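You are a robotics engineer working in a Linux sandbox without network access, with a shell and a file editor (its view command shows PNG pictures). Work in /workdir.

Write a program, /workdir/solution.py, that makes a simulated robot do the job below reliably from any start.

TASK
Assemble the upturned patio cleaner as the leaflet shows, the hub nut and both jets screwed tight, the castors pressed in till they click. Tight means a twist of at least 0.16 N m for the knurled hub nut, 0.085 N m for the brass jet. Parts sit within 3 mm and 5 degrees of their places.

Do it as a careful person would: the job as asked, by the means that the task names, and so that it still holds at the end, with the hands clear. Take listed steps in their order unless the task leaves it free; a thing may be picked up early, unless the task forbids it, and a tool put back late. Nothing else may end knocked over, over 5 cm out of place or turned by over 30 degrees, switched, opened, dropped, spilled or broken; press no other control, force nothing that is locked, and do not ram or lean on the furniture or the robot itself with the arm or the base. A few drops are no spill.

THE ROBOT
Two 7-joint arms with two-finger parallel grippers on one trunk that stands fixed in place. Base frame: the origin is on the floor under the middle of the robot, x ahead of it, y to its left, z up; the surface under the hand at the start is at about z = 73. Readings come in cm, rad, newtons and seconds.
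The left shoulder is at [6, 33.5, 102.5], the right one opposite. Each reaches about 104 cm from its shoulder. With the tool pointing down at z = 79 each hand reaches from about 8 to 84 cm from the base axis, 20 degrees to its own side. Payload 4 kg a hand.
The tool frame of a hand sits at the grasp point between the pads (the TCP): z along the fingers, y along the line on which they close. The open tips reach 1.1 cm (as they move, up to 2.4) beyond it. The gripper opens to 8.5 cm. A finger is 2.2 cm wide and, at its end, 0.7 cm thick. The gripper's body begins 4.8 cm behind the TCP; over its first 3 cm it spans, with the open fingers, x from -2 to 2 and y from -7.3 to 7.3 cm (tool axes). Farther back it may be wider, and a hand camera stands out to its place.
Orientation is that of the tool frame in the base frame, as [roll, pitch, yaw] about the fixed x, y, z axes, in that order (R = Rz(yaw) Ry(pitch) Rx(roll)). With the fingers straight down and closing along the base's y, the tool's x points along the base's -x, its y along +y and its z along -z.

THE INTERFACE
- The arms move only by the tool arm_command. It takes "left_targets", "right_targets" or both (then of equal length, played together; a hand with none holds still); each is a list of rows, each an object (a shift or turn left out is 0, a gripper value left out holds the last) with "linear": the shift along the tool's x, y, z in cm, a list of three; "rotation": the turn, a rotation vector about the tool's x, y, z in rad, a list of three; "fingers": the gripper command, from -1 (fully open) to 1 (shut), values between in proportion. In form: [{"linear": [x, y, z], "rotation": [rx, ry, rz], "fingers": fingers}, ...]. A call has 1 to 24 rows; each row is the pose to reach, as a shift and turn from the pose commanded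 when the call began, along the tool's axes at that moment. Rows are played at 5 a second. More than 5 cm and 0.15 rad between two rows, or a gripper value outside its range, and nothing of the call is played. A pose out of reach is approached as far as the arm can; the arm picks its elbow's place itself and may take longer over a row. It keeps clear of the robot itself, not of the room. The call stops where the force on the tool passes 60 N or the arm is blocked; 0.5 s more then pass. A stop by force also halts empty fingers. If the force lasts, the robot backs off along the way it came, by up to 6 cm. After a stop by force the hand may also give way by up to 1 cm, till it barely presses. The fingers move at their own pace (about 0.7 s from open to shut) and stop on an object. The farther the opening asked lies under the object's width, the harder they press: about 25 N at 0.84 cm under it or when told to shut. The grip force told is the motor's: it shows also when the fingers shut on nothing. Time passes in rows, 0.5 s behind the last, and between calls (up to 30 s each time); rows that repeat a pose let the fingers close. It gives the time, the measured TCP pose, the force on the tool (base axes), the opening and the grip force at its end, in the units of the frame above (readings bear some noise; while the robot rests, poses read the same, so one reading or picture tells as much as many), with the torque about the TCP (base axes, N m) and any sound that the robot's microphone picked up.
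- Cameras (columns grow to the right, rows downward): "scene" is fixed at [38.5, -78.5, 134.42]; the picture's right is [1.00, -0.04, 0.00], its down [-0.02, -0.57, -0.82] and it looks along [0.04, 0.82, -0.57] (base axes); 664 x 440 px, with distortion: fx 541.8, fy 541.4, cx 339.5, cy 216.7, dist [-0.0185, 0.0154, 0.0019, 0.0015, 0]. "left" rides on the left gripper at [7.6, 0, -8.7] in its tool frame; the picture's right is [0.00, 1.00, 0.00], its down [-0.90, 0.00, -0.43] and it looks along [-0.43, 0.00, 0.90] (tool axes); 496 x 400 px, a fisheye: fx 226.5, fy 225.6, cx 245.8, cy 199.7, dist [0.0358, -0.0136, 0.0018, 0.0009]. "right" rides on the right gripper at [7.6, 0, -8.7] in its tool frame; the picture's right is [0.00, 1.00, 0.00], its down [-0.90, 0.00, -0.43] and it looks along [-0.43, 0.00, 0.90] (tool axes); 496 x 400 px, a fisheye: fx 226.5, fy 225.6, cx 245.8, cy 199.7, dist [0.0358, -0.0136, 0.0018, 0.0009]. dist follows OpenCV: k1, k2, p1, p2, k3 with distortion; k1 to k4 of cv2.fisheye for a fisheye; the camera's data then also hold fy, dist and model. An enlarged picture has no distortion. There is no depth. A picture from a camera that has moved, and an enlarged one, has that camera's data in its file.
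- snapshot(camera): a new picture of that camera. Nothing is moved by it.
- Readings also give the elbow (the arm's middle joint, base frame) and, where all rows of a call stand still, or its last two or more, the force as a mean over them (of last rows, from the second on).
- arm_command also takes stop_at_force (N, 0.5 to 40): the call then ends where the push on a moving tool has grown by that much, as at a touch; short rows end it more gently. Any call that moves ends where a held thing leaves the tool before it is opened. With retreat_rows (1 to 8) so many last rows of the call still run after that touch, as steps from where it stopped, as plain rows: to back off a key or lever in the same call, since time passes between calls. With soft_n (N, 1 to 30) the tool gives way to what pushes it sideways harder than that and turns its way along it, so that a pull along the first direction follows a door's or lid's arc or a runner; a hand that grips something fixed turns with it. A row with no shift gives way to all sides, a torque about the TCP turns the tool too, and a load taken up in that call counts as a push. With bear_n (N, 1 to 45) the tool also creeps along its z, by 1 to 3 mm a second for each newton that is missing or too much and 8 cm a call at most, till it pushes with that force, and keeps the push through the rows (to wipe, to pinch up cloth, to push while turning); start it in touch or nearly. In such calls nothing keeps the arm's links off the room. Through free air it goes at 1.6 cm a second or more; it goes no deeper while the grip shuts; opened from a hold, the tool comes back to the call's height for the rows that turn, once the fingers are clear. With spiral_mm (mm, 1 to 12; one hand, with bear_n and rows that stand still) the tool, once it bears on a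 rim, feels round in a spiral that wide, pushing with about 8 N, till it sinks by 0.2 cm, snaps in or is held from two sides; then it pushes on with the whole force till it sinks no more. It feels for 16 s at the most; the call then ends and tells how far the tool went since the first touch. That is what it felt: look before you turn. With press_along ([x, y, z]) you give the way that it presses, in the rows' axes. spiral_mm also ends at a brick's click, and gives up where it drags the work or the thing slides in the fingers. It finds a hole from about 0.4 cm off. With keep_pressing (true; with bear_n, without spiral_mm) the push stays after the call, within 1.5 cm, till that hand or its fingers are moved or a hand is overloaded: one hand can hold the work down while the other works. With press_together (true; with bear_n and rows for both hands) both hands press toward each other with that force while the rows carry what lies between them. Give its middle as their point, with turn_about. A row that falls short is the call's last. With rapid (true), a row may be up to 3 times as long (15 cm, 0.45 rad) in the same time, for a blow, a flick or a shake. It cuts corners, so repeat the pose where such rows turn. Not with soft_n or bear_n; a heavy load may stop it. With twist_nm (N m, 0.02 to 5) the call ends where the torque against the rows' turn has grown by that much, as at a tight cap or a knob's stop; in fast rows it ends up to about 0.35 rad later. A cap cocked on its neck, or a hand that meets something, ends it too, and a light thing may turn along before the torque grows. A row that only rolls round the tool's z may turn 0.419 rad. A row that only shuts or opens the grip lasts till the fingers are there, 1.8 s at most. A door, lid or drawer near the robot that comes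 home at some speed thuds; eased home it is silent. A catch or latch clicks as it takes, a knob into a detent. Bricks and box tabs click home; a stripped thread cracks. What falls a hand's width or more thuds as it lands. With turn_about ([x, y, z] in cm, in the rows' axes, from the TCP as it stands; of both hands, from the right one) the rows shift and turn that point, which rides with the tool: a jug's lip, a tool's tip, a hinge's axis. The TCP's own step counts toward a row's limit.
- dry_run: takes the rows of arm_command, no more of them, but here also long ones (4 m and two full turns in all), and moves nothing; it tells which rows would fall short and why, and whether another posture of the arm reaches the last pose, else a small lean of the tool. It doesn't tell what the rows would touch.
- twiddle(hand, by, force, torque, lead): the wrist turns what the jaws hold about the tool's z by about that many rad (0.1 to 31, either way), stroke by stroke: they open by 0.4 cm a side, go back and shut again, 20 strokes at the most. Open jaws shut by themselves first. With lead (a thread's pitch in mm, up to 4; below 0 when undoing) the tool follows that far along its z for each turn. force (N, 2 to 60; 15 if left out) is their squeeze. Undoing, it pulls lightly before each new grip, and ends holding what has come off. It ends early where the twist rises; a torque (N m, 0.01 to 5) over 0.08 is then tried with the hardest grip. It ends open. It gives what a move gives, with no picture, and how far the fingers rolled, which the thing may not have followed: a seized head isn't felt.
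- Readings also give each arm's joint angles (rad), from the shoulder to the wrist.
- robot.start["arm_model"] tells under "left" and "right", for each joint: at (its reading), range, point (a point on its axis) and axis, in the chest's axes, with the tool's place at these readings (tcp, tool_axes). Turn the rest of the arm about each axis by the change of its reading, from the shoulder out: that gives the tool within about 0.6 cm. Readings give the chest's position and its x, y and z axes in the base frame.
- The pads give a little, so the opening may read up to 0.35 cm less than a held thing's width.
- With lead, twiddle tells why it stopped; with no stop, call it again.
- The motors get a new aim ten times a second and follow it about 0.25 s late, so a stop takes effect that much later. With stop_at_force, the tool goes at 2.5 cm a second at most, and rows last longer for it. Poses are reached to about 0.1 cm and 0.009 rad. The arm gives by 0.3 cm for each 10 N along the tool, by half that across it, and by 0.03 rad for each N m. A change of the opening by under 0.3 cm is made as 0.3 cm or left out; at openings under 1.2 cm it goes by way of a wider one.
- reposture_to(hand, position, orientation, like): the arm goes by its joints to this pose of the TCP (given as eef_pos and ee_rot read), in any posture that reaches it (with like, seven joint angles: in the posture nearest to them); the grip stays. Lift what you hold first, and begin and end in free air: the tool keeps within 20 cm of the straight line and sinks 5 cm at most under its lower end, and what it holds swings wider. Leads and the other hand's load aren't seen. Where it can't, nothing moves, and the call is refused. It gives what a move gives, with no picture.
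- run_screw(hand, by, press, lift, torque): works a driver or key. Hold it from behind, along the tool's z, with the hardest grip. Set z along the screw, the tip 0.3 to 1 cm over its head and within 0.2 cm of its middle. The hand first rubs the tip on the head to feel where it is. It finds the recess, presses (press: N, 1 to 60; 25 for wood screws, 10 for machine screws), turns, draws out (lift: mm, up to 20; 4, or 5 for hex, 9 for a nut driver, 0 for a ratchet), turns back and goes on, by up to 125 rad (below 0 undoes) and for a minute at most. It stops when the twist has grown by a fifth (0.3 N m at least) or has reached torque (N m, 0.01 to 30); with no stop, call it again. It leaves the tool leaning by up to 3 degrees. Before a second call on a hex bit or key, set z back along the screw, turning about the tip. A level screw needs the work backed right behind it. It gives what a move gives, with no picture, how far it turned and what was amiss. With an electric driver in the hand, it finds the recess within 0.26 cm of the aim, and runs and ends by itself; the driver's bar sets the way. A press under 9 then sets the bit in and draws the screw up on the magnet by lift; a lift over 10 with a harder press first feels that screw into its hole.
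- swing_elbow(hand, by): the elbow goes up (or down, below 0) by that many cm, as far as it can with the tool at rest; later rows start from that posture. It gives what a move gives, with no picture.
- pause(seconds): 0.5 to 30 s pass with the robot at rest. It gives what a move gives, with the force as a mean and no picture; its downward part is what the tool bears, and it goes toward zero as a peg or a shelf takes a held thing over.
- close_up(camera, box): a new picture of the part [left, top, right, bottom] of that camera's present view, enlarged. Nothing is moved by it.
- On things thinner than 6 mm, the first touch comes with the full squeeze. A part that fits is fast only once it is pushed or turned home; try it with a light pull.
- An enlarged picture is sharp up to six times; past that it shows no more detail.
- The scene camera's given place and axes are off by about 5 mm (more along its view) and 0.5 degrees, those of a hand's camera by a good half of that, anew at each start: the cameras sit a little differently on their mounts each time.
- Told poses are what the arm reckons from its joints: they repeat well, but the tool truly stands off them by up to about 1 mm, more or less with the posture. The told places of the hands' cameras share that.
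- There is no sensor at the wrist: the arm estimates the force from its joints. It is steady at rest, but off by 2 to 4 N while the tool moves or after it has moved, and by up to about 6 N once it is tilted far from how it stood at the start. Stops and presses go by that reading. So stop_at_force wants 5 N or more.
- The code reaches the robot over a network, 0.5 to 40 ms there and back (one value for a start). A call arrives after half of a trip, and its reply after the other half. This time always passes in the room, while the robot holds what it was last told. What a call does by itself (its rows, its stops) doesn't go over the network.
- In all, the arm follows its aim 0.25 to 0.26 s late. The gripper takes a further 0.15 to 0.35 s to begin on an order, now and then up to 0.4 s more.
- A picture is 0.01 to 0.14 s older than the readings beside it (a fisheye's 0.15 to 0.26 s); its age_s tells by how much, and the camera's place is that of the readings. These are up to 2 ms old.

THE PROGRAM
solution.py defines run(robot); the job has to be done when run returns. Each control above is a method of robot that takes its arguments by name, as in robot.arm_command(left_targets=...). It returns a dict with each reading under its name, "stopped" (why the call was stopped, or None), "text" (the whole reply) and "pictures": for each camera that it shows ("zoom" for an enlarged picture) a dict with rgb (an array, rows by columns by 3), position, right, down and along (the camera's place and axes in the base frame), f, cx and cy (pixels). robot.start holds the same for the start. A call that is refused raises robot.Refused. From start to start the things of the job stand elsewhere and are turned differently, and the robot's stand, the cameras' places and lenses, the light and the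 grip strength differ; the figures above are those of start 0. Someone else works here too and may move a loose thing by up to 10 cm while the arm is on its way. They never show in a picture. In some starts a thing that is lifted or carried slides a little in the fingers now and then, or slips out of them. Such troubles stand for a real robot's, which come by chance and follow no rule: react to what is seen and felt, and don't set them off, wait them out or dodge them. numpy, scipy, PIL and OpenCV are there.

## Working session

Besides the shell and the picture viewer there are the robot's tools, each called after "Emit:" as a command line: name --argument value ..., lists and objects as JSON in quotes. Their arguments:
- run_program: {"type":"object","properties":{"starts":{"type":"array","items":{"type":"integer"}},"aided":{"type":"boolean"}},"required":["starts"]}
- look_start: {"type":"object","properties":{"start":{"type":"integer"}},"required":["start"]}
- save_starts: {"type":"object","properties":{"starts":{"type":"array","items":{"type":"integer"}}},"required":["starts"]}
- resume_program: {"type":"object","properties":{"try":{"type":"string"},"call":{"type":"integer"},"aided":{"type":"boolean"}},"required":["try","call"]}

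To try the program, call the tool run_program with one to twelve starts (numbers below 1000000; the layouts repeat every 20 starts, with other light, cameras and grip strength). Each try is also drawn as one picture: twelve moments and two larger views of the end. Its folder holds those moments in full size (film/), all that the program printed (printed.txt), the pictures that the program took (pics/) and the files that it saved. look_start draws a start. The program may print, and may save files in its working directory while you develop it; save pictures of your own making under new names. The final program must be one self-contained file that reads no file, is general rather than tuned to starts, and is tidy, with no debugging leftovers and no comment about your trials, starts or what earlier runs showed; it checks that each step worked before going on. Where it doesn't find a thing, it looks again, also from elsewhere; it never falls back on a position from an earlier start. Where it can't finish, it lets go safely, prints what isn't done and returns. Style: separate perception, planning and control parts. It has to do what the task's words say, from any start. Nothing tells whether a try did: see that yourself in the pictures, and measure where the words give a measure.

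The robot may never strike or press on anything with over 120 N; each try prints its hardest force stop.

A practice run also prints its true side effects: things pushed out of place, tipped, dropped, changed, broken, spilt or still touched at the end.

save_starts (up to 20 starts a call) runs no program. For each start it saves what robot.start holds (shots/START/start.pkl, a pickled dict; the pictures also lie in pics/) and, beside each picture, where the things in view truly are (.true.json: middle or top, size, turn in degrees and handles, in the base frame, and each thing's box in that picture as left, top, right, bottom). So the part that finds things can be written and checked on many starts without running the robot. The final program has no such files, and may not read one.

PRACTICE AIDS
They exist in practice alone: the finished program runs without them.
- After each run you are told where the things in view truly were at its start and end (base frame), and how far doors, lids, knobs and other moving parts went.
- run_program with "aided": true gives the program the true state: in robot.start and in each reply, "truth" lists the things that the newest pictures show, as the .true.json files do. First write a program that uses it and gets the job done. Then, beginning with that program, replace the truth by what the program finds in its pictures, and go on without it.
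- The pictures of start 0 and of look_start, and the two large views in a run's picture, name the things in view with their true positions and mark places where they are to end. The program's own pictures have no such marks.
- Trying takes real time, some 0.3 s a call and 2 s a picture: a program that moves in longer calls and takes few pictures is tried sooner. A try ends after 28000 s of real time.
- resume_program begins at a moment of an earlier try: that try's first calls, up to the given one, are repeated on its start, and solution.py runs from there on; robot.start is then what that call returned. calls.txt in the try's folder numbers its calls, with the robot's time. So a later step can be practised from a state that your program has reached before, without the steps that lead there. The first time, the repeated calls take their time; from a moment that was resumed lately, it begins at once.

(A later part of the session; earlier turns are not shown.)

```bash
cd /workdir; cat src/e_perception.py
```

```text
# ======================================================================================
# Perception: finding the things
# ======================================================================================

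SURE = 0.48


def find_mount(views, tool):
    """How a hand's camera sits off its told place, from pictures of its own fingers."""
    told = views[0].pose
    fingers = Shape(Strokes(apply(inverse(told) @ tool, FINGER_LINES)))
    offsets = grid(span(-0.8, 0.8, 0.07), span(-0.8, 0.8, 0.07), span(-1.2, 1.2, 0.15)) @ told[:3, :3].T
    guess = shift(*offsets[scan(fingers, told, views, offsets, 0.05, spacing=0.25).argmax()]) @ told
    seen = refine(fingers, guess, views, held_to((0.3, 0.3, 0.5), (0.003, 0.003, 0.003), told),
                  (0.05, 0.03, 0.02, 0.015), anchor=told)
    return inverse(seen) @ told, match(fingers, seen, views)


@dataclasses.dataclass(eq=False)
class Thing:
    kind: Kind
    pose: np.ndarray
    score: float = 1.0
    evidence: float = 0.0

    @property
    def middle(self):
        return apply(self.pose, self.kind.middle)

    @property
    def bottom(self):
        return apply(self.pose, self.kind.shape.cloud)[:, 2].min()

    @property
    def screen(self):
        return self.kind.shape, self.pose

    def away(self, point):
        """The level distance of its middle from a point."""
        return math.hypot(*(self.middle - point)[:2])


def surest(things):
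    return max(things, key=lambda thing: thing.score)


def likeliest(first, *rivals):
    """The first, unless a rival has clearly more evidence."""
    return max((first, *rivals), key=lambda thing: thing.evidence - 0.08 * abs(thing.evidence) * (thing is not first))


def likeness(pose, other):
    """The cosine of the angle that a part is tipped through between two poses."""
    return float(np.dot(pose[2, :3], other[2, :3]))


def best_views(views, point, count, skip=0):
    """The views that show a point, the largest and steepest first."""
    showing = [view for view in views if view.shows(point + 1.5 * np.c_[ring(1, 4), np.zeros(4)]).all()]
    return sorted(showing, key=lambda view: (10 + math.hypot(*(view.eye - point)[:2])) / view.focal)[skip:][:count]


def settle(kind, pose, views, screens=(), reaches=(0.15, 0.1, 0.06, 0.04, 0.025), tumbled=False):
    """The thing that the pictures show at or near this pose; unless tumbled, it keeps its height and lean."""
    stiffness = (held_to((1.5, 1.5, 1.5), (0.3, 0.3, 0.3)) if tumbled else
                 held_to((0.4, 0.4, 0.02 + kind.wobble), (kind.wobble, kind.wobble, 0.3)))
    spacing = min(0.3, 0.05 * kind.radius)
    pose = refine(kind.shape, pose, views, stiffness, reaches, screens, spacing, pivot=kind.middle)
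    tinted = min(1.0, tint_shares(kind, pose, views, np.zeros((1, 3)), screens)[0] / 0.5)
    score, evidence = appraise(kind.shape, pose, views, screens, spacing)
    return Thing(kind, pose, score * tinted, min(evidence, evidence * tinted))


def sightings(kind, poses, views, tiles, reach, count=1, skip=0):
    """Rough guesses at things of a kind that rest in one of these poses within reach of the tiles' centres."""
    steps = span(-reach, reach, 0.2 if kind.radius < 5 else 0.3)
    offsets = grid(steps, steps, [0.0])
    around = grid(*[span(-reach - 1.5, reach + 1.5, 0.25)] * 2, [1.2])
    guesses = []
    for centre in tiles:
        near = best_views(views, centre, count, skip)
        if sum(sample(view.tints[kind.tint], view.project(centre + around)).sum() for view in near) < 4:
            continue
        for rest in poses:
            pose = shift(*centre) @ rest
            likely = offsets[tint_shares(kind, pose, near, offsets) > (0.35 if kind.radius < 5 else 0.6)]
            if len(likely):
                scores = scan(kind.shape, pose, near, likely, 0.16, spacing=min(0.6, 0.1 * kind.radius))
                guesses.append(Thing(kind, shift(*likely[scores.argmax()]) @ pose, scores.max(), scores.max()))
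    kept = []
    for guess in sorted(guesses, key=lambda thing: -thing.score):
        rivals = [other for other in kept if other.away(guess.middle) < 0.7 * kind.radius]
        alike = sum(likeness(other.pose, guess.pose) > 0.9 for other in rivals)
        if guess.score > 0.2 and len(kept) < 70 and alike < 5 and all(
                guess.score > 0.7 * other.score for other in rivals):
            kept.append(guess)
    return kept


def search(kind, poses, views, tiles, reach, screens=(), count=1):
    """The things that the sightings settle into, the surest first."""
    return distinct([settle(kind, guess.pose, best_views(views, guess.middle, count), screens)
                     for guess in sightings(kind, poses, views, tiles, reach, count)])


def distinct(things):
    """The surest first, and none that overlaps one with more evidence."""
    kept = []
    for thing in sorted(things, key=lambda thing: -thing.evidence):
        if all(thing.away(other.middle) > min(2.0, thing.kind.radius) for other in kept):
            kept.append(thing)
    return sorted(kept, key=lambda thing: -thing.score)


def attitudes(kind):
    """Turns that take a part near every attitude."""
    return [yaw @ turn(x=tilt) @ turn(z=roll) for tilt in span(0, math.pi, 0.4)
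            for yaw in yaws(max(1, round(16 * math.sin(tilt)))) for roll in kind.rolls]


def find_tumbled(guess, view, screens):
    """The part that looks roughly like the guess, but may lean or lie on top of something."""
    kind = guess.kind
    pivot = apply(guess.pose, kind.spots.mean(0)) if kind is CASTOR else guess.middle
    ray = unit(view.eye - pivot)
    if kind is BAR:
        along = unit(np.cross(ray, np.cross(guess.pose[:3, 0], ray)))
        sideways = np.cross(ray, along)
        turns = [turn(*pitch * sideways) @ frame(axes=guess.pose) @ turn(x=roll)
                 for pitch in span(-0.64, 0.64, 0.08) for roll in np.arange(8) * math.pi / 4]
        offsets = grid(span(-4, 4, 0.3), [-0.2, 0.0, 0.2], span(-1, 7, 0.6)) @ [along, sideways, ray]
    else:
        turns = attitudes(kind)
        offsets = grid(span(-0.8, 0.8, 0.2), span(-0.8, 0.8, 0.2), [0.0, 2.0, 4.5]) @ [*view.pose.T[:2, :3], ray]
    guesses = []
    for attitude in turns:
        pose = shift(*pivot) @ attitude @ shift(*-apply(inverse(guess.pose), pivot))
        scores = scan(kind.shape, pose, [view], offsets, 0.14, spacing=min(0.5, 0.12 * kind.radius))
        guesses.append(Thing(kind, shift(*offsets[scores.argmax()]) @ pose, scores.max()))
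    guesses.sort(key=lambda thing: -thing.score)
    return likeliest(*(settle(kind, thing.pose, [view], screens, tumbled=True) for thing in guesses[:16]))


def find_deck(views, tiles):
    """The deck, but for the quarter turns that its four sockets leave open."""
    for bowl in search(ROUND_OF_DECK, ROUND_OF_DECK.rests, views, tiles, 4.0, count=4)[:1]:
        for deck in search(DECK, DECK.rests, views, [bowl.pose[:3, 3]], 0.0, count=4)[:1]:
            if deck.score > 0.3:
                return deck
    return None


def find_held(kind, expected, tool, view):
    """The part between the fingers, which may have slid or swung on the pads from its expected pose."""
    offsets = grid(span(-1.2, 1.2, 0.1), [0.0], span(-1.2, 1.2, 0.1)) @ tool[:3, :3].T
    stiffness = held_to((0.4, 0.12, 0.4), (0.04, 0.15, 0.1), tool)
    pads = shift(*apply(tool, (0, 0, 1.6)))

    def fitted(guess):
        pose = refine(kind.shape, guess, [view], stiffness, (0.1, 0.06, 0.04, 0.025, 0.015, 0.015), spacing=0.08,
                      pivot=kind.grips[0].place[:3, 3])
        return Thing(kind, pose, *appraise(kind.shape, pose, [view], (), 0.08))

    def guessed(pitch, roll):
        pose = pads @ turn(*pitch * tool[:3, 1]) @ inverse(pads) @ expected @ turn(z=roll)
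        scores = scan(kind.shape, pose, [view], offsets, 0.06, spacing=0.2)
        return Thing(kind, shift(*offsets[scores.argmax()]) @ pose, scores.max())

    best = fitted(expected)
    if best.score > 0.8:
        return best
    rolls = (-0.52, -0.26, 0.0, 0.26) if len(kind.rolls) > 1 else (0.0,)
    return likeliest(best, *(fitted(surest([guessed(pitch, roll) for roll in rolls]).pose)
                             for pitch in span(-0.6, 0.6, 0.15)))


def find_near(shape, expected, pivot, view, screens, reach):
    """The pose and match of a level shape that lies within reach of its expected pose."""
    offsets = grid(span(-reach, reach, 0.08), span(-reach, reach, 0.08), [0.0])
    scores = scan(shape, expected, [view], offsets, 0.06, screens, 0.15)
    pose = refine(shape, shift(*offsets[scores.argmax()]) @ expected, [view],
                  held_to((0.3, 0.3, 0.1), (0.006, 0.006, 0.02)), (0.08, 0.05, 0.03, 0.02, 0.015), screens, 0.1,
                  pivot=pivot)
    return pose, appraise(shape, pose, [view], screens, 0.1)[0]


def find_seated(seat, home, yaw, view, screens):
    """The part that stands on a seat or over it, most likely turned by this yaw."""
    kind = seat.kind
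    offsets = np.outer(span(-0.2, seat.entry + 0.3, 0.05), UP)

    def guessed(pose):
        scores = scan(kind.shape, pose, [view], offsets, 0.06, screens)
        return Thing(kind, shift(*offsets[scores.argmax()]) @ pose, scores.max())

    def fitted(guess):
        pose = refine(kind.shape, guess.pose, [view], held_to((0.15, 0.15, 0.4), (0.05, 0.05, 0.3)),
                      (0.1, 0.06, 0.04, 0.025, 0.015), screens, 0.08)
        tinted = tint_shares(kind, pose, [view], np.zeros((1, 3)), screens)[0] if kind is not CASTOR else 1.0
        return Thing(kind, pose, match(kind.shape, pose, [view], screens, 0.08) * min(1.0, tinted / 0.3))

    best = fitted(guessed(home @ turn(z=yaw)))
    if kind is JET or kind is CASTOR and best.score < 0.55:
        guesses = [guessed(home @ other) for other in (yaws(4, math.pi / 3) if kind is JET else yaws(24))]
        best = surest([best, *map(fitted, sorted(guesses, key=lambda thing: -thing.score)[:3])])
    return best


MAP_CORNER = np.array([0.0, -70.0])
MAP_CELL = 0.2
MAP_SIZE = (500, 700)
LEAFLET_SLOPE = 1.45
LEAFLET_TOP = 28.0


def map_cells(points):
    cells = np.clip((points[..., :2] - MAP_CORNER) / MAP_CELL, 0, np.subtract(MAP_SIZE, 1)).astype(int)
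    return cells[..., 0], cells[..., 1]


def disc(radius):
    return cv2.getStructuringElement(cv2.MORPH_ELLIPSE, (2 * round(radius) + 1,) * 2)


def find_clutter(views, things):
    """Upper bounds for the heights of all else on the table: what no picture shows to be free air."""
    step = 2
    cell = step * MAP_CELL
    cells = MAP_CORNER + grid(*(np.arange(size // step) + 0.5 for size in MAP_SIZE)) * cell
    known = [apply(thing.pose, Shape(solid).edges(100 * UP, 1.0)[0])
             for thing in things for solid in thing.kind.shape.solids]

    def carved(standing, height, masks):
        kept = np.flatnonzero(standing)
        for view, busy in zip(views, masks):
            points = np.c_[cells[kept], np.full(len(kept), TABLE + height)]
            kept = kept[~view.shows(points) | (sample(busy, view.project(points)) > 0)]
        left = np.zeros(len(cells), np.uint8)
        left[kept] = 1
        return left.reshape(-1, MAP_SIZE[1] // step)

    covered = [1 - view.tints["table"] for view in views]
    for view, busy in zip(views, covered):
        for points in known:
            view.paint(busy, points, 0, 0.9)
    standing = cv2.morphologyEx(carved(np.ones(len(cells)), 0.2, covered), cv2.MORPH_CLOSE, disc(0.8 / cell))
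    standing = cv2.morphologyEx(standing, cv2.MORPH_OPEN, disc(0.8 / cell))
    free, heights = standing == 0, 1.3 * standing
    tall = [cv2.morphologyEx(busy & ~view.tints["brass"] & ~view.tints["wood"], cv2.MORPH_OPEN, disc(3))
            for view, busy in zip(views, covered)]
    for low, high in itertools.pairwise((1.3, 2.5, 4.0, 6.0, 8.0, 10.0, 12.0)):
        standing = carved(standing, low, tall)
        heights[cv2.morphologyEx(standing, cv2.MORPH_CLOSE, disc(1.5 / cell)) > 0] = high
    girth = cv2.dilate(cv2.distanceTransform(1 - free.astype(np.uint8), cv2.DIST_L2, 5), disc(3.0 / cell)) * cell
    heights = np.minimum(heights, 1.3 + 0.3 * girth ** 2)
    seen = free.any(0)
    heights[:int(np.median(free.argmax(0)[seen])) + 2] = 1.5
    far_edge = np.where(seen, len(free) - free[::-1].argmax(0), len(free))
    behind = (np.arange(len(free))[:, None] - far_edge + 1) * cell
    heights = np.where(behind > 0, np.minimum(LEAFLET_SLOPE * behind, LEAFLET_TOP), heights)
    return heights.repeat(step, 0).repeat(step, 1).astype(np.float32)


def tiles_over(low, high, reach):
    return grid(*(np.arange(start + reach, end + reach, 2 * reach) for start, end in zip(low, high)), [TABLE])


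class Bench:
    """What is known of the things on the table. fitted holds each fitted part's pose in its seat's frame."""

    AREA = ((18.0, -45.0), (76.0, 51.0))

    def __init__(self):
        self.deck = None
        self.rack = []
        self.loose = []
        self.mirages = []
        self.fitted = {}
        self.key_votes = 0.0
        self.bar_play = 0.0
        self.clutter = np.zeros(MAP_SIZE, np.float32)

    def place(self, seat):
        """A seat's pose in the deck's frame."""
        return turn(z=self.bar_play * seat.swings) @ seat.place

    def home(self, seat):
        return self.deck.pose @ self.place(seat)

    def part_on(self, seat):
        return Thing(seat.kind, self.home(seat) @ self.fitted[seat])

    @property
    def things(self):
        return [self.deck, *self.rack, *map(self.part_on, self.fitted), *self.loose] if self.deck else []

    def loose_of(self, kind):
        return [part for part in self.loose if part.kind is kind]

    def ground(self, point):
        """The height of what a loose part would rest on there."""
        return TABLE + DECK_FLOOR * (self.deck.away(point) < DECK_WALL)

    def solids_on(self, seats):
        """The solids of the parts on these seats, in the deck's frame."""
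        return [solid for seat in seats for solid in seat.kind.shape.placed(self.place(seat) @ self.fitted[seat])]

    def assembly(self, *without):
        """The hub, the sockets and the parts fitted so far, as one shape in the deck's frame."""
        return Shape(*HUB, *SOCKETS, *self.solids_on(seat for seat in self.fitted if seat not in without))

    def place_deck(self, views, tiles):
        """Find the deck among these tiles; tells whether it was there."""
        deck = find_deck(views, tiles)
        if deck is None:
            return False
        if self.deck:
            deck.pose = min((deck.pose @ yaw for yaw in yaws(4)), key=lambda pose: angle_between(pose, self.deck.pose))
        self.deck = deck
        for view in best_views(views, deck.pose[:3, 3], 3):
            self.vote_on_key(find_near(self.assembly(), deck.pose, (0, 0, 3), view, [], 0.5)[0], view)
        return True

    def follow_deck(self, view, screens):
        """Follow the small slides and turns of deck and bar in a wide picture; tells whether they are still there."""
        swinging = [seat for seat in self.fitted if seat.swings]
        shape = Shape(BOWL, *self.assembly(*swinging).solids)
        flat = shift(*self.deck.pose[:2, 3], TABLE) @ turn(z=heading(self.deck.pose[:3, 0]))
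        offsets = grid(span(-1.2, 1.2, 0.15), span(-1.2, 1.2, 0.15), [0.0])
        guesses = []
        for yaw in span(-0.06, 0.06, 0.03):
            scores = scan(shape, flat @ turn(z=yaw), [view], offsets, 0.1, screens, 0.4) - 0.15 * abs(yaw)
            guesses.append(Thing(DECK, shift(*offsets[scores.argmax()]) @ flat @ turn(z=yaw), scores.max()))
        pose = refine(shape, surest(guesses).pose, [view], held_to((0.4, 0.4, 0.04), (0.001, 0.001, 0.03)),
                      (0.12, 0.07, 0.04), screens, 0.3)
        self.deck.score = match(shape, pose, [view], screens, 0.3)
        if self.deck.score < 0.35:
            return False
        self.deck.pose = pose
        if swinging:
            bar, screens = Shape(*self.solids_on(swinging)), [*screens, (shape, pose)]
            self.bar_play += max(span(-0.1, 0.1, 0.008) - self.bar_play, key=lambda yaw: scan(
                bar, pose @ turn(z=yaw), [view], np.zeros((1, 3)), 0.07, screens, 0.3)[0])
        return True

    def vote_on_key(self, pose, view, screens=()):
        """Weigh this picture's word on which way the spindle's key points, until the bar is on it."""
        if any(seat.swings for seat in self.fitted):
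            return
        hub = Shape(*HUB, *self.solids_on(self.fitted))
        self.key_votes += match(hub, pose, [view], screens) - match(hub, pose @ turn(z=QUARTER), [view], screens)
        if self.key_votes < 0:
            self.deck.pose, self.key_votes = self.deck.pose @ turn(z=QUARTER), -self.key_votes

    def update(self, wide, close, wanted):
        """Find everything anew in a survey's wide and close pictures; wanted counts the loose parts by kind."""
        if not self.place_deck(wide, tiles_over(*self.AREA, 4.0)):
            return False
        if not self.rack:
            racks = search(RACK, RACK.rests, wide, tiles_over(*self.AREA, 6.0), 6.0)
            self.rack = [rack for rack in racks[:1] if rack.score > 0.5]
        self.loose = []
        usual = [part for kind, count in wanted.items()
                 for part in self.find_loose(kind, count, wide if kind is BAR else close, thorough=False)]
        for part in sorted(usual, key=lambda part: -part.evidence):
            if part.score > SURE and not self.is_sunk(part):
                self.loose.append(part)
        for kind, count in wanted.items():
            if len(self.loose_of(kind)) < count:
                self.loose = [part for part in self.loose if part.kind is not kind]
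                self.loose += self.find_loose(kind, count, wide if kind is BAR else close, thorough=True)
        self.clutter = find_clutter(wide, self.things)
        return True

    def find_loose(self, kind, count, views, thorough):
        """Up to so many loose parts of a kind, looked for on the table and, if thorough, wherever they may fall."""
        reach = 6.0 if kind is BAR else 3.0
        screens = [thing.screen for thing in self.things if thing not in self.loose]
        table = [tile for tile in tiles_over(*self.AREA, reach) if self.deck.away(tile) > 11 - reach]
        inside = list(self.deck.pose[:3, 3] + tiles_over((-12, -12), (12, 12), reach) + (DECK_FLOOR - TABLE) * UP)
        usual = [*kind.rests, *kind.perches]
        found, hints = [], []

        def enough(parts):
            parts = [self.doubted(part) for part in parts if not self.is_sunk(part) and not self.is_seated(part)]
            found[:] = distinct([*found, *parts])
            return sum(part.score > SURE for part in found) >= count

        for tiles, poses, skip in ((table, usual, 0), (inside, usual, 0), (table + inside, kind.falls, 0),
                                   *((table + inside, [*usual, *kind.falls], skip) for skip in (1, 2))):
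            guesses = sightings(kind, poses, views, tiles, reach, skip=skip)
            parts = [settle(kind, guess.pose, best_views(views, guess.middle, 1, skip), screens) for guess in guesses]
            if enough(part for part in parts if part.score > 0.37 and not self.is_aloft(part)) or not thorough:
                return found[:count]
            hints += guesses
        known = [thing for thing in (*found, *self.things) if thing.score > SURE and thing.kind.radius < 5]
        for hint in [hint for hint in distinct(hints) if all(hint.away(thing.middle) > 1.2 for thing in known)][:6]:
            parts = [self.surfaced(find_tumbled(hint, view, screens), view)
                     for view in best_views(views, hint.middle, 2)]
            if enough(part for part in parts if part.score > SURE):
                break
        return [part for part in found[:count] if part.score > 0.15]

    def doubted(self, part):
        """The part, believed in less for each time that it proved not to be there."""
        for mirage in self.mirages:
            if (mirage.kind is part.kind and np.linalg.norm(mirage.middle - part.middle) < 1.0
                    and likeness(mirage.pose, part.pose) > 0.97):
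                part.score, part.evidence = part.score / 2, part.evidence / 2
        return part

    def is_aloft(self, part):
        return part.bottom > self.ground(part.middle) + 0.25 + 3 * part.kind.wobble

    def is_sunk(self, part):
        """Whether a loose part would be in the table or in another thing."""
        if part.bottom < self.ground(part.middle) - 0.25 - 3 * part.kind.wobble:
            return True
        cloud = apply(part.pose, part.kind.shape.cloud[::5])
        for other in self.things:
            perched = other.kind is RACK and part.kind is CASTOR and lean(part.pose) < 0.3
            if other.kind is not part.kind and not perched and other.kind.shape.holds(
                    apply(inverse(other.pose), cloud)).mean() > 0.12:
                return True
        return False

    def is_seated(self, part):
        """Whether what was taken for a loose part is one on its seat."""
        for seat in (seat for step in STEPS for seat in step if seat.kind is part.kind):
            middle = apply(self.home(seat), part.kind.middle)
            if part.away(middle) < 1.5 and lean(part.pose) < 0.3 and part.middle[2] > middle[2] - 1.2:
                return True
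            if part.away(middle) < 2.5 and seat in self.fitted and part.middle[2] > middle[2] - 1.2:
                return True
        return False

    def surfaced(self, part, view):
        """The part, brought nearer to the camera if it seems sunk: one picture tells its distance only roughly."""
        for _ in range(8):
            if self.is_sunk(part):
                part.pose = shift(*0.2 * unit(view.eye - part.middle)) @ part.pose
        return part
```

```bash
cd /workdir; cat src/h_control.py; cat /tmp/a.txt; cat tools/build.sh; cat tools/lg.sh; cat dev/e5.py; cat tools/res.py
```

```text
# ======================================================================================
# Control
# ======================================================================================

class Setback(Exception):
    """A step didn't go as planned. If the bench may have changed, it has to be looked over again."""

    def __init__(self, reason, changed=True):
        super().__init__(reason)
        self.changed = changed


class Refusal(Setback):
    """The robot refused a call, and nothing moved."""


class Slip(Setback):
    """A part left the fingers."""


class Missing(Setback):
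    """A seat is empty."""


class Link:
    """The robot's controls, its newest readings and the clicks heard."""

    def __init__(self, robot):
        self.robot = robot
        self.readings = robot.start
        self.still = False
        self.clicks = 0

    def call(self, control, **arguments):
        try:
            reply = getattr(self.robot, control)(**arguments)
        except self.robot.Refused as refusal:
            raise Refusal(f"{control} was refused: {refusal}", changed=False) from refusal
        if control != "close_up":
            self.readings, self.still = reply, control == "pause"
        self.clicks += any("heard" in line and ("snap" in line or "click" in line)
                           for line in reply["text"].splitlines())
        return reply


@dataclasses.dataclass(eq=False)
class Load:
    kind: Kind
    grasp: Grasp
    origin: np.ndarray

    @property
    def bulk(self):
        """Points on it in the tool's frame, wherever it may swing to."""
        shares = (0.0,) if self.grasp.hinge is None else span(0, 1, 0.25)
        return np.vstack([apply(inverse(self.grasp.swung(share)), self.kind.shape.cloud[::7]) for share in shares])


class Arm:
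    """One arm with its gripper and camera."""

    def __init__(self, link, side):
        start = link.readings
        self.link, self.side, self.sign = link, side, 1 if side == "left" else -1
        chest = frame(start["chest position"], Rotation.from_matrix(np.transpose(start["chest axes"])).as_matrix())
        self.kinematics = Kinematics(start["arm_model"][side], chest)
        self.lens = start["pictures"][side]
        self.camera = inverse(self.pose) @ camera_pose(self.lens)
        self.gains = white_balance(self.lens["rgb"])
        self.mount, self.mount_match = np.eye(4), 0.0
        self.load = None
        self.parked = False
        self.mishaps = []

    def reading(self, name):
        return self.link.readings[f"{self.side}_{name}"]

    @property
    def pose(self):
        return frame(self.reading("eef_pos"), Rotation.from_euler("xyz", self.reading("ee_rot")).as_matrix())

    @property
    def joints(self):
        return np.array(self.reading("joint angles"))

    @property
    def gap(self):
        return self.reading("finger_gap")

    @property
    def held(self):
        """The part in the fingers, where it is believed to be."""
        return Thing(self.load.kind, self.pose @ inverse(self.load.grasp.tool))

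    @property
    def bulk(self):
        """Points on the hand and its load, in the tool's frame."""
        return np.vstack([hand_points(round(self.gap, 1)), *([self.load.bulk] if self.load else [])])

    def move(self, control, **arguments):
        """Make a call that moves this arm, and notice if its load is gone."""
        reply = self.link.call(control, **arguments)
        self.parked = False
        if self.load and self.gap < self.load.grasp.width - 0.7:
            name, self.load = self.load.kind.name, None
            raise Slip(f"the {name} left the fingers")
        return reply

    def play(self, rows, **options):
        return self.move("arm_command", **{f"{self.side}_targets": rows}, **options)

    def line(self, target, step=2.5, touch=None):
        """Go straight to a pose; tells whether a touch of that many newtons, or anything else, stopped it."""
        options = {"stop_at_force": touch} if touch else {}
        for _ in range(8):
            way = inverse(self.pose) @ target
            linear, spin = way[:3, 3], rotation_vector(way)
            count = max(1, math.ceil(max(np.linalg.norm(linear) / step, np.linalg.norm(spin) / 0.12)))
            rows = [{"linear": (linear * share).tolist(), "rotation": (spin * share).tolist()}
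                    for share in np.arange(1, min(count, 23) + 1) / count]
            if self.play(rows + rows[-1:], **options)["stopped"]:
                return True
            if count <= 23:
                break
        return False

    def reach(self, target, step=2.5, touch=12.0):
        """Go straight to a pose through what should be free air."""
        for _ in range(2):
            if self.line(target, step, touch):
                raise Setback(f"the {self.side} hand was stopped: {self.link.readings['stopped']}")
            if distance(self.pose, target) < 0.25:
                break
        if distance(self.pose, target) > 0.6:
            raise Setback(f"the {self.side} hand fell short", changed=False)

    def touch_down(self, target, step, touch):
        """Feel the way to a pose; tells whether it was nearly reached. A stop has to repeat to be believed."""
        for _ in range(2):
            if not self.line(target, step, touch):
                return True
            if distance(self.pose, target) < 0.35:
                self.line(raised(self.pose, 0.1))
                return True
        return False

    def rise(self, height):
        if height > 0.05:
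            self.line(raised(self.pose, height), 2.0)

    def cross(self, rises, postures, target):
        """Follow a planned route: up, through the postures, and down to the pose."""
        self.rise(rises[0])
        poses = [*self.kinematics.forward(postures)[0][:-1], raised(target, rises[1])]
        for pose, joints in zip(poses, postures):
            self.reposture(pose, joints)
        if rises[1] > 0:
            self.reach(target)

    def reposture(self, pose, joints, splits=2):
        """Go to a pose by the joints, in shorter steps if the robot finds no way."""
        try:
            reply = self.move("reposture_to", hand=self.side, position=pose[:3, 3].tolist(), like=joints.tolist(),
                              orientation=Rotation.from_matrix(pose[:3, :3]).as_euler("xyz").tolist())
        except Refusal:
            if not splits:
                raise
            half_way = (self.joints + joints) / 2
            self.reposture(self.kinematics.forward(half_way[None])[0][0], half_way, splits - 1)
            self.reposture(pose, joints, splits - 1)
            return
        if reply["stopped"]:
            raise Setback(f"the {self.side} arm was stopped: {reply['stopped']}")

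    def set_gap(self, gap):
        if gap > self.gap + 0.3:
            self.load = None
        if abs(gap - self.gap) > 0.2:
            self.play([{"fingers": float(np.clip(1 - 2 * gap / OPEN, -1, 1))}] * 2)

    def bear(self, force, rows, spiral=None, way=(0.0, 0.0, 0.0)):
        """Push straight down with this force while going a level way, or after feeling round for a hole."""
        options = {"spiral_mm": spiral} if spiral else {}
        shares = np.clip(np.linspace(-0.25, 1.1, rows), 0, 1)
        return self.play([{"linear": (share * self.pose[:3, :3].T @ way).tolist()} for share in shares], bear_n=force,
                         press_along=(-self.pose[2, :3]).tolist(), **options)

    def twiddle(self, angle, twist):
        """Screw what is between the fingers by up to this angle; tells whether the twist was reached."""
        self.load = None
        reply = self.move("twiddle", hand=self.side, by=angle, torque=twist, lead=math.copysign(THREAD_LEAD_MM, angle))
        return "rose to the torque" in (reply["stopped"] or "")

    def look(self, point, radius):
        """An enlarged picture of what lies within a radius of a point."""
        if not self.link.still:
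            self.link.call("pause", seconds=0.5)
        local = apply(inverse(self.pose @ self.camera @ self.mount), point)
        middle = (self.lens["cx"], self.lens["cy"]) + self.lens["f"] * unit(local[:2]) * math.acos(unit(local)[2])
        size = np.array(self.lens["rgb"].shape[1::-1])
        half = np.clip(self.lens["f"] * math.atan2(radius, np.linalg.norm(local)), 30.0, size.min() / 2 - 1)
        middle = np.clip(middle, half, size - half)
        box = [int(value) for value in (*(middle - half), *(middle + half))]
        picture = self.link.call("close_up", camera=self.side, box=box)["pictures"]["zoom"]
        return View(picture, self.mount, [apply(self.pose, corners) for corners in hand_corners(self.gap)], self.gains)

    def calibrate(self):
        """Find how the camera sits on the hand from pictures of the open fingers."""
        views = [self.look(apply(self.pose, (0, side * 4.6, 0.3)), 2.6) for side in (-1, 1)]
        for view in views:
            view.pose = view.pose @ inverse(self.mount)
            view.clear[3:-3, 3:-3] = 1
        mount, score = find_mount(views, self.pose)
        if score > self.mount_match:
            self.mount, self.mount_match = mount, score
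cd /workdir; cat src/*.py > solution.py; [ "$1" = final ] || cat dev/hooks.py >> solution.py; [ -n "$2" ] && cat $2 >> solution.py; python3 -c "import ast;ast.parse(open('solution.py').read())"; wc -l solution.py
# lg.sh DIR FROM TO
awk -v a=$2 -v b=$3 '{ if (match($0,/^\[[0-9]+/)) n=substr($0,2,RLENGTH-1)+0; if (n>=a && n<=b) print }' /workdir/runs/$1/log.txt | sed 's/stopped in row \([0-9]*\) ([a-z]* hand): the force on the tool changed.*/TOUCH r\1/; s/the twist at the wrist rose to the torque asked for/TIGHT/; s/arm_command //; s/stop_at_force/sf/; s/ \+/ /g; s/ [0-9]*s c[-0-9]*\]/]/' | cut -c1-${4:-200}
def body(job):
    k = min(i for i, st in enumerate(STEPS) if not job.done.issuperset(st))
    del STEPS[k + 1:]
    job.work()
# res.py RUN N [body.py] : build a solution that resumes from stateN.pkl (or the bench pkl before N)
import sys,glob,pickle,base64,zlib,os,numpy as np
run,n=sys.argv[1],int(sys.argv[2]); D=f'/workdir/runs/{run}/'
num=lambda f,t:int(f.split(t)[-1][:-4])
fs=[f for f in glob.glob(D+'state*.pkl') if num(f,'state')<=n]
if fs: d=pickle.load(open(max(fs,key=lambda f:num(f,'state')),'rb'))
else:
    sys.path.insert(0,'/workdir/tools'); import pl
    k=max(num(f,'bench') for f in glob.glob(D+'bench*.pkl') if num(f,'bench')<=n); J=pl.job(run,k); b=J.bench
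    S=[s for st in pl.STEPS for s in st]; s=dict(J.link.readings); s.pop('truth',None)
    s['pictures']={k:{**p,'rgb':np.zeros((*p['rgb'].shape[:2],0),np.uint8)} for k,p in s['pictures'].items()}
    d=dict(things=[(t.kind.name,t.pose,float(t.score)) for t in [b.deck,*b.rack,*b.loose]],clutter=b.clutter[::2,::2].astype(np.float16),mounts={a.side:a.mount for a in J.arms},parked={a.side:False for a in J.arms},fitted={S.index(s):p for s,p in b.fitted.items()},done=[S.index(s) for s in J.done],votes=1,play=0,start=s)
body=open(sys.argv[3]).read() if len(sys.argv)>3 else 'def body(job):\n    try: job.work()\n    finally: job.finish()\n'
open('/tmp/extra.py','w').write(f'''
import base64 as _64, zlib as _z
_D = _pickle.loads(_z.decompress(_64.b64decode({base64.b64encode(zlib.compress(pickle.dumps(d)))!r})))
{body}
def run(robot):
    import types
    now = robot.start
    job = Job(types.SimpleNamespace(start=_D['start']))
    job.link.robot = robot; job.link.readings = now if 'left_eef_pos' in now else robot.pause(seconds=0.5)
    _J['n'] = {n}
    _restore(job, _D)
    body(job)
''')
os.system('sh /workdir/tools/build.sh dev /tmp/extra.py')
```

```bash
cd /workdir; python3 tools/res.py 027_start49 665 dev/e5.py; sh tools/lg.sh 027_start49 640 668 170; cat dev/hooks.py; cat /tmp/a.txt
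```

```text
2597 solution.py
[665] seat s0.58 [ 0.03 -0.02 0.05 -0. 0.01 0. ] deckz 73.03 | deck s0.61 [-0.15 0.06 -0.09 -0. ] play -3.0
[665] seat s0.65 [-0. 0.09 0.05 -0.01 0. 0. ] deckz 73.03 | deck s0.61 [-0.15 0.06 -0.09 -0. ] play -3.0
[665] seat s0.62 [ 0.02 -0.07 0.05 -0. 0. -0. ] deckz 73.02 | deck s0.61 [-0.15 0.06 -0.09 -0. ] play -3.0
[665] survey True votes 0.87 
 deck 46.3,-1.2,75.8 86 lean 0 s0.65 
 castor rack 47.0,-18.1,74.1 -180 lean 0 s0.90 
 brass jet 45.9,-5.7,74.1 -159 lean 90 s0.48 
 castor 57.4,-23.7,73.9 49 lean 92 s0.82 
 castor 43.1,-27.2,74.0 -109 lean 92 s0.74 
 castor 65.0,-29.8,73.9 -55 lean 93 s0.69 
 castor 51.7,-24.1,73.9 86 lean 91 s0.64
[665] CHOOSE brass jet [45.93 -5.68 74.12] right cost 8.02 w2.02 grasp 1.91 spare 1.4 pick tilt 0u camyaw 90 place tilt 0u camyaw 39 [42.51 15.16 73.8 ] STOPOVER


# ---- development hooks ----
import time as _time, pickle as _pickle, builtins as _b, os as _os
np.set_printoptions(suppress=True, precision=2, linewidth=200)
_J = {}
_log = open('log.txt', 'w')
def _say(*a):
    j = _J.get('job'); _b.print(f"[{_J.get('n',0)} {j.link.readings['clock'] if j else 0:.0f}s c{_time.process_time()-_J.setdefault('t0',_time.process_time()):.0f}]", *a, file=_log, flush=True)
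def print(*a):
    _say('***', *a)
    if 'Fitted' not in a[0] and _J.get('said') != a: _b.print(f"[{_J.get('n',0)}]", *a)
    _J['said'] = a
def _wrap(owner, name, after):
    f = getattr(owner, name) if owner is not None else globals()[name]
    def g(*a, **k):
        r = f(*a, **k); after(r, *a, **k); return r
    if owner is None: globals()[name] = g
    else: setattr(owner, name, g)
def _draw(tag, view, shape, pose, screens=()):
    im = np.ascontiguousarray(view.rgb[:, :, ::-1]).copy()
    p, _ = visible_edges(shape, pose, view, 0.1, screens)
    for u in view.project(apply(pose, p)) if len(p) else (): cv2.circle(im, (int(round(u[0])), int(round(u[1]))), 1, (0, 255, 255), -1)
    cv2.putText(im, f"{_J.get('n',0)} {tag}", (3, 14), 0, .5, (255, 0, 255), 1)
    cv2.imwrite(f"v{_J.get('n',0):04d}_{tag.split()[0]}.jpg", im, [1, 80])
def _init(r, job, robot): _J['job'] = job
_wrap(Job, '__init__', _init)
_T = {}
def _truth(r):
    j = _J.get('job')
    for t in r.get('truth') or ():
        p = t.get('centre'); n = t['name']
        if p is None or not any(w in n for w in ('deck', 'bearing', 'collar', 'spray', 'hub nut', 'castor', 'brass jet')): continue
        if j and any(a.load and np.linalg.norm(a.held.middle - p) < 2.5 for a in j.arms): continue
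        L = _T.setdefault(n, []); p = np.array(p)
        if not any(np.linalg.norm(p - q) < 0.35 for q in L):
            L.append(p)
            if _J.get('n', 0) > 66: _say('   TRUE', n, p, t.get('yaw'), 'tilt', t.get('tilt'))
def _call(r, link, control, **k):
    _J['n'] = _J.get('n', 0) + 1
    _truth(r)
    extra = [l for l in r['text'].split('\n') if not l.startswith(('left_', 'right_', 'clock', 'chest')) and 'joints allow' not in l and l.strip()]
    side = k.get('hand') or ('left' if 'left_targets' in k else 'right')
    if control == 'twiddle' or 'bear_n' in k or (control != 'close_up' and (r.get('stopped') or any('heard' in l for l in extra))):
        _say('  ', control, {a: b for a, b in k.items() if a in ('bear_n', 'spiral_mm', 'stop_at_force', 'by')}, r[side + '_eef_pos'], 'F', r[side + '_wrist_force'], 'gap', r[side + '_finger_gap'], ' | '.join(extra)[:330])
_wrap(Link, 'call', _call)
def _update(r, b, wide, close, wanted):
    _say('survey', r, 'votes', round(b.key_votes, 2), *[f"\n      {t.kind.name} {t.middle[0]:.1f},{t.middle[1]:.1f},{t.middle[2]:.1f} {math.degrees(heading(t.pose[:3,0])):.0f} lean {math.degrees(lean(t.pose)):.0f} s{t.score:.2f}" for t in b.things if t.score != 1])
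    _pickle.dump(dict(things=[(t.kind.name, t.pose, t.score) for t in b.things], clutter=b.clutter.astype(np.float16), mounts={a.side: a.mount for a in _J['job'].arms}), open(f"bench{_J['n']}.pkl", 'wb'))
_wrap(Bench, 'update', _update)
_wrap(Arm, 'calibrate', lambda r, a: _say('mount', a.side, difference(a.mount, np.eye(4))[:3], round(a.mount_match, 2)))
def _tilt(T): return f"tilt {math.degrees(math.acos(min(1, -T[2,2]))):.0f}{'u' if T[2,0]>0 else 'd'} camyaw {math.degrees(heading(T[:3,0])):.0f}"
def _choose(r, job, seats):
    m = r[0]; _say('CHOOSE', m.part.kind.name, m.part.middle, m.arm.side, f'cost {m.cost:.2f} w{m.grasp.width:.2f} grasp {m.grasp.cost:.2f} spare {m.grasp.spare}', 'pick', _tilt(m.part.pose @ m.grasp.tool), 'place', _tilt(m.goal.pose @ m.grasp.swung()), m.goal.pose[:3, 3], 'seat' if m.goal.seat else f'SLIDE {m.stroke} {m.pressing}' if isinstance(m, Slide) else 'STOPOVER')
_wrap(Job, 'choose', _choose)
_last = {}
def _look(r, arm, *a, **k): _last['view'] = r
_wrap(Arm, 'look', _look)
_lap = Job.look_at_part
def _look_at_part(job, arm, part, afresh):
    before = part.pose.copy()
    try: _lap(job, arm, part, afresh)
    finally:
        _say(' part', part.kind.name, f's{part.score:.2f} lean {math.degrees(lean(part.pose)):.0f}', part.middle, difference(part.pose @ shift(*part.kind.middle), before @ shift(*part.kind.middle))); _draw('part ' + part.kind.name, _last['view'], part.kind.shape, part.pose)
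Job.look_at_part = _look_at_part
def _held(r, kind, expected, tool, view):
    d = difference(inverse(tool) @ r.pose @ shift(*kind.middle), inverse(tool) @ expected @ shift(*kind.middle))
    _say(' held', f's{r.score:.2f}', d, 'gap', [a.gap for a in _J['job'].arms if a.load]); _draw(f'held {r.score:.2f}', view, kind.shape, r.pose)
_wrap(None, 'find_held', _held)
def _near(r, shape, expected, pivot, view, screens, reach):
    _say(' seat', f's{r[1]:.2f}', difference(r[0] @ shift(*pivot), expected @ shift(*pivot)), f'deckz {r[0][2,3]:.2f}', _J.get('deck', '')); _draw(f'seat {r[1]:.2f}', view, shape, r[0], screens)
_wrap(None, 'find_near', _near)
_fd = Bench.follow_deck
def _follow(b, view, screens):
    before = b.deck.pose.copy(); r = _fd(b, view, screens)
    _J['deck'] = f'| deck s{b.deck.score:.2f} {difference(b.deck.pose, before)[[0,1,2,5]]} play {math.degrees(b.bar_play):.1f}'
    if b.deck.score < 0.5: _draw(f'deck {b.deck.score:.2f}', view, Shape(BOWL, *b.assembly().solids), b.deck.pose, screens); _say(_J['deck'])
    return r
Bench.follow_deck = _follow
def _seated(r, seat, home, yaw, view, screens):
    st = inverse(home) @ r.pose
    _say(' stance', seat.kind.name, st[:3, 3], f'lean {lean(st):.3f} yaw {math.degrees(heading(st[:3,0])):.0f} s{r.score:.2f}'); _draw('stance', view, seat.kind.shape, r.pose, screens)
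_wrap(None, 'find_seated', _seated)
_lg = Job.let_go
def _let_go(job, arm):
    if arm.load:
        for seat, p in job.bench.fitted.items():
            if seat not in job.done: _say(' release', p[:3, 3], 'F', arm.reading('wrist_force'))
    _lg(job, arm)
Job.let_go = _let_go
_SEATS = [s for st in STEPS for s in st]
_KINDS = {k.name: k for k in (DECK, RACK, BEARING, COLLAR, BAR, NUT, JET, CASTOR)}
def _dump(job):
    b = job.bench; ix = _SEATS.index
    if b.deck is None: return
    _pickle.dump(dict(things=[(t.kind.name, t.pose, float(t.score)) for t in [b.deck, *b.rack, *b.loose]], clutter=b.clutter[::2, ::2].astype(np.float16),
        mounts={a.side: a.mount for a in job.arms}, parked={a.side: a.parked for a in job.arms}, fitted={ix(s): p for s, p in b.fitted.items()}, done=[ix(s) for s in job.done],
        votes=b.key_votes, play=b.bar_play, start=_J.get('start')), open(f"state{_J['n']}.pkl", 'wb'))
def _restore(job, d):
    b = job.bench; b.clutter = d['clutter'].astype(np.float32).repeat(2, 0).repeat(2, 1); b.key_votes = d['votes']; b.bar_play = d['play']
    for name, pose, score in d['things']:
        t = Thing(_KINDS[name], pose, score)
        if t.kind is DECK: b.deck = t
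        elif t.kind is RACK: b.rack = [t]
        else: b.loose.append(t)
    b.fitted = {_SEATS[i]: p for i, p in d['fitted'].items()}; job.done = {_SEATS[i] for i in d['done']}; job.stale = False; job.seen = set(b.fitted); job.clicks_before = {s: 0 for s in b.fitted}; job.surveys = 1
    for a in job.arms: a.mount, a.mount_match, a.parked = d['mounts'][a.side], 1.0, d['parked'][a.side]
_adv = Job.advance
def _advance(job, step):
    _dump(job); return _adv(job, step)
Job.advance = _advance
_wb = white_balance
def white_balance(rgb): return _wb(rgb) if rgb.shape[2] else np.ones(3, np.float32)
def _keep_start(r, job, robot):
    s = dict(robot.start); s.pop('truth', None)
    for a in job.arms: a.gains = s.setdefault('gains' + a.side, a.gains)
    _say('gains', *[a.gains for a in job.arms])
    s['pictures'] = {k: {**p, 'rgb': np.zeros((*p['rgb'].shape[:2], 0), np.uint8)} for k, p in s['pictures'].items()}
    _J['start'] = s
_wrap(Job, '__init__', _keep_start)
_lc = Link.call
def _link_call(link, control, **k):
    try: return _lc(link, control, **k)
    except Setback:
        if control == 'reposture_to': _say('  REFUSED', np.array(k['position']), np.array(k['orientation']), 'like', np.array(k.get('like', 0)), 'from', link.readings[k['hand'] + '_joint angles'], link.readings[k['hand'] + '_eef_pos'])
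        raise
Link.call = _link_call
```

Emit:
resume_program --try "027_start49" --call 665 --aided true

```text
start 49: the program ran to its end; ended at 1574 s after 397 calls; force stops 0; side effects: none; picture: runs/031_start49/film.png
truly, at the start (base frame, cm): patio cleaner deck middle [46.4, -1.0, 75.9], turned -94.0 degrees; ball bearing middle [29.0, -15.2, 73.6], turned -141.0 degrees; seal collar middle [58.6, 22.6, 73.4], turned -157.0 degrees; spray bar middle [50.1, 14.8, 73.6], turned 7.0 degrees; knurled hub nut middle [32.1, 22.1, 73.7], turned 1.0 degrees; castor middle [43.1, -27.1, 74.0], turned 70.0 degrees; castor middle [51.7, -24.2, 74.0], turned -95.0 degrees; castor middle [65.0, -29.8, 74.0], turned 125.0 degrees; castor middle [57.5, -23.7, 74.0], turned -132.0 degrees; brass jet middle [28.3, 5.1, 73.8], turned 20.0 degrees; brass jet middle [61.2, 2.2, 73.8], turned 111.0 degrees; cup seal middle [49.8, -33.8, 73.4], turned -90.0 degrees; hollow dowel middle [56.5, -34.0, 73.6], turned -90.0 degrees; cup seal middle [42.9, -34.1, 73.4], turned -90.0 degrees; grease tin middle [53.5, 32.3, 73.8], turned -75.0 degrees; cup seal middle [36.8, -33.6, 73.4], turned -90.0 degrees
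truly, at the end (base frame, cm): patio cleaner deck middle [46.4, -1.2, 75.9], turned -94.0 degrees; ball bearing middle [46.4, -1.1, 74.8], turned -114.0 degrees; seal collar middle [46.4, -1.2, 75.9], turned 167.0 degrees; spray bar middle [46.4, -1.2, 76.9], turned 83.0 degrees; knurled hub nut middle [46.4, -1.2, 78.3], turned -11.0 degrees; castor middle [43.1, -27.1, 74.0], turned 70.0 degrees; castor middle [51.7, -24.2, 74.0], turned -95.0 degrees; castor middle [65.0, -29.8, 74.0], turned 125.0 degrees; castor middle [57.5, -23.7, 74.0], turned -132.0 degrees; brass jet middle [47.4, 6.6, 77.7], turned -172.0 degrees; brass jet middle [46.0, -5.7, 74.2], turned 22.0 degrees; cup seal middle [49.8, -33.8, 73.4], turned -90.0 degrees; cup seal middle [42.9, -34.1, 73.4], turned -90.0 degrees; cup seal middle [36.8, -33.6, 73.4], turned -90.0 degrees; brown mailer front wall middle [31.3, 51.5, 73.1], turned to 0.0 degrees (shut 90.0, open 0.0); hollow dowel middle [56.5, -34.0, 73.6], turned -90.0 degrees
truly, parts that move: brown mailer right inner wall turns from 90 (shut) to 0 (open) degrees: -0 at the start, -0 to -0 on the way, -0 at the end; brown mailer right wall top turns from 90 (shut) to 0 (open) degrees: -0 at the start, -0 to -0 on the way, -0 at the end; brown mailer right outer wall turns from 90 (shut) to 0 (open) degrees: -0 at the start, -0 to -0 on the way, -0 at the end; brown mailer right front ear turns from 90 (shut) to 0 (open) degrees: -0 at the start, -0 to -0 on the way, -0 at the end; brown mailer right lid wing turns from 90 (shut) to 0 (open) degrees: 0 at the start, 0 to 0 on the way, 0 at the end; brown mailer right back ear turns from 90 (shut) to 0 (open) degrees: 0 at the start, 0 to 0 on the way, 0 at the end; brown mailer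 front wall turns from 90 (shut) to 0 (open) degrees: 0 at the start, 0 to 0 on the way, 0 at the end; brown mailer left front ear turns from 90 (shut) to 0 (open) degrees: -0 at the start, -0 to -0 on the way, -0 at the end
[669] Setback: the brass jet isn't where it was seen
[799] Setback: no brass jet is to be seen
```

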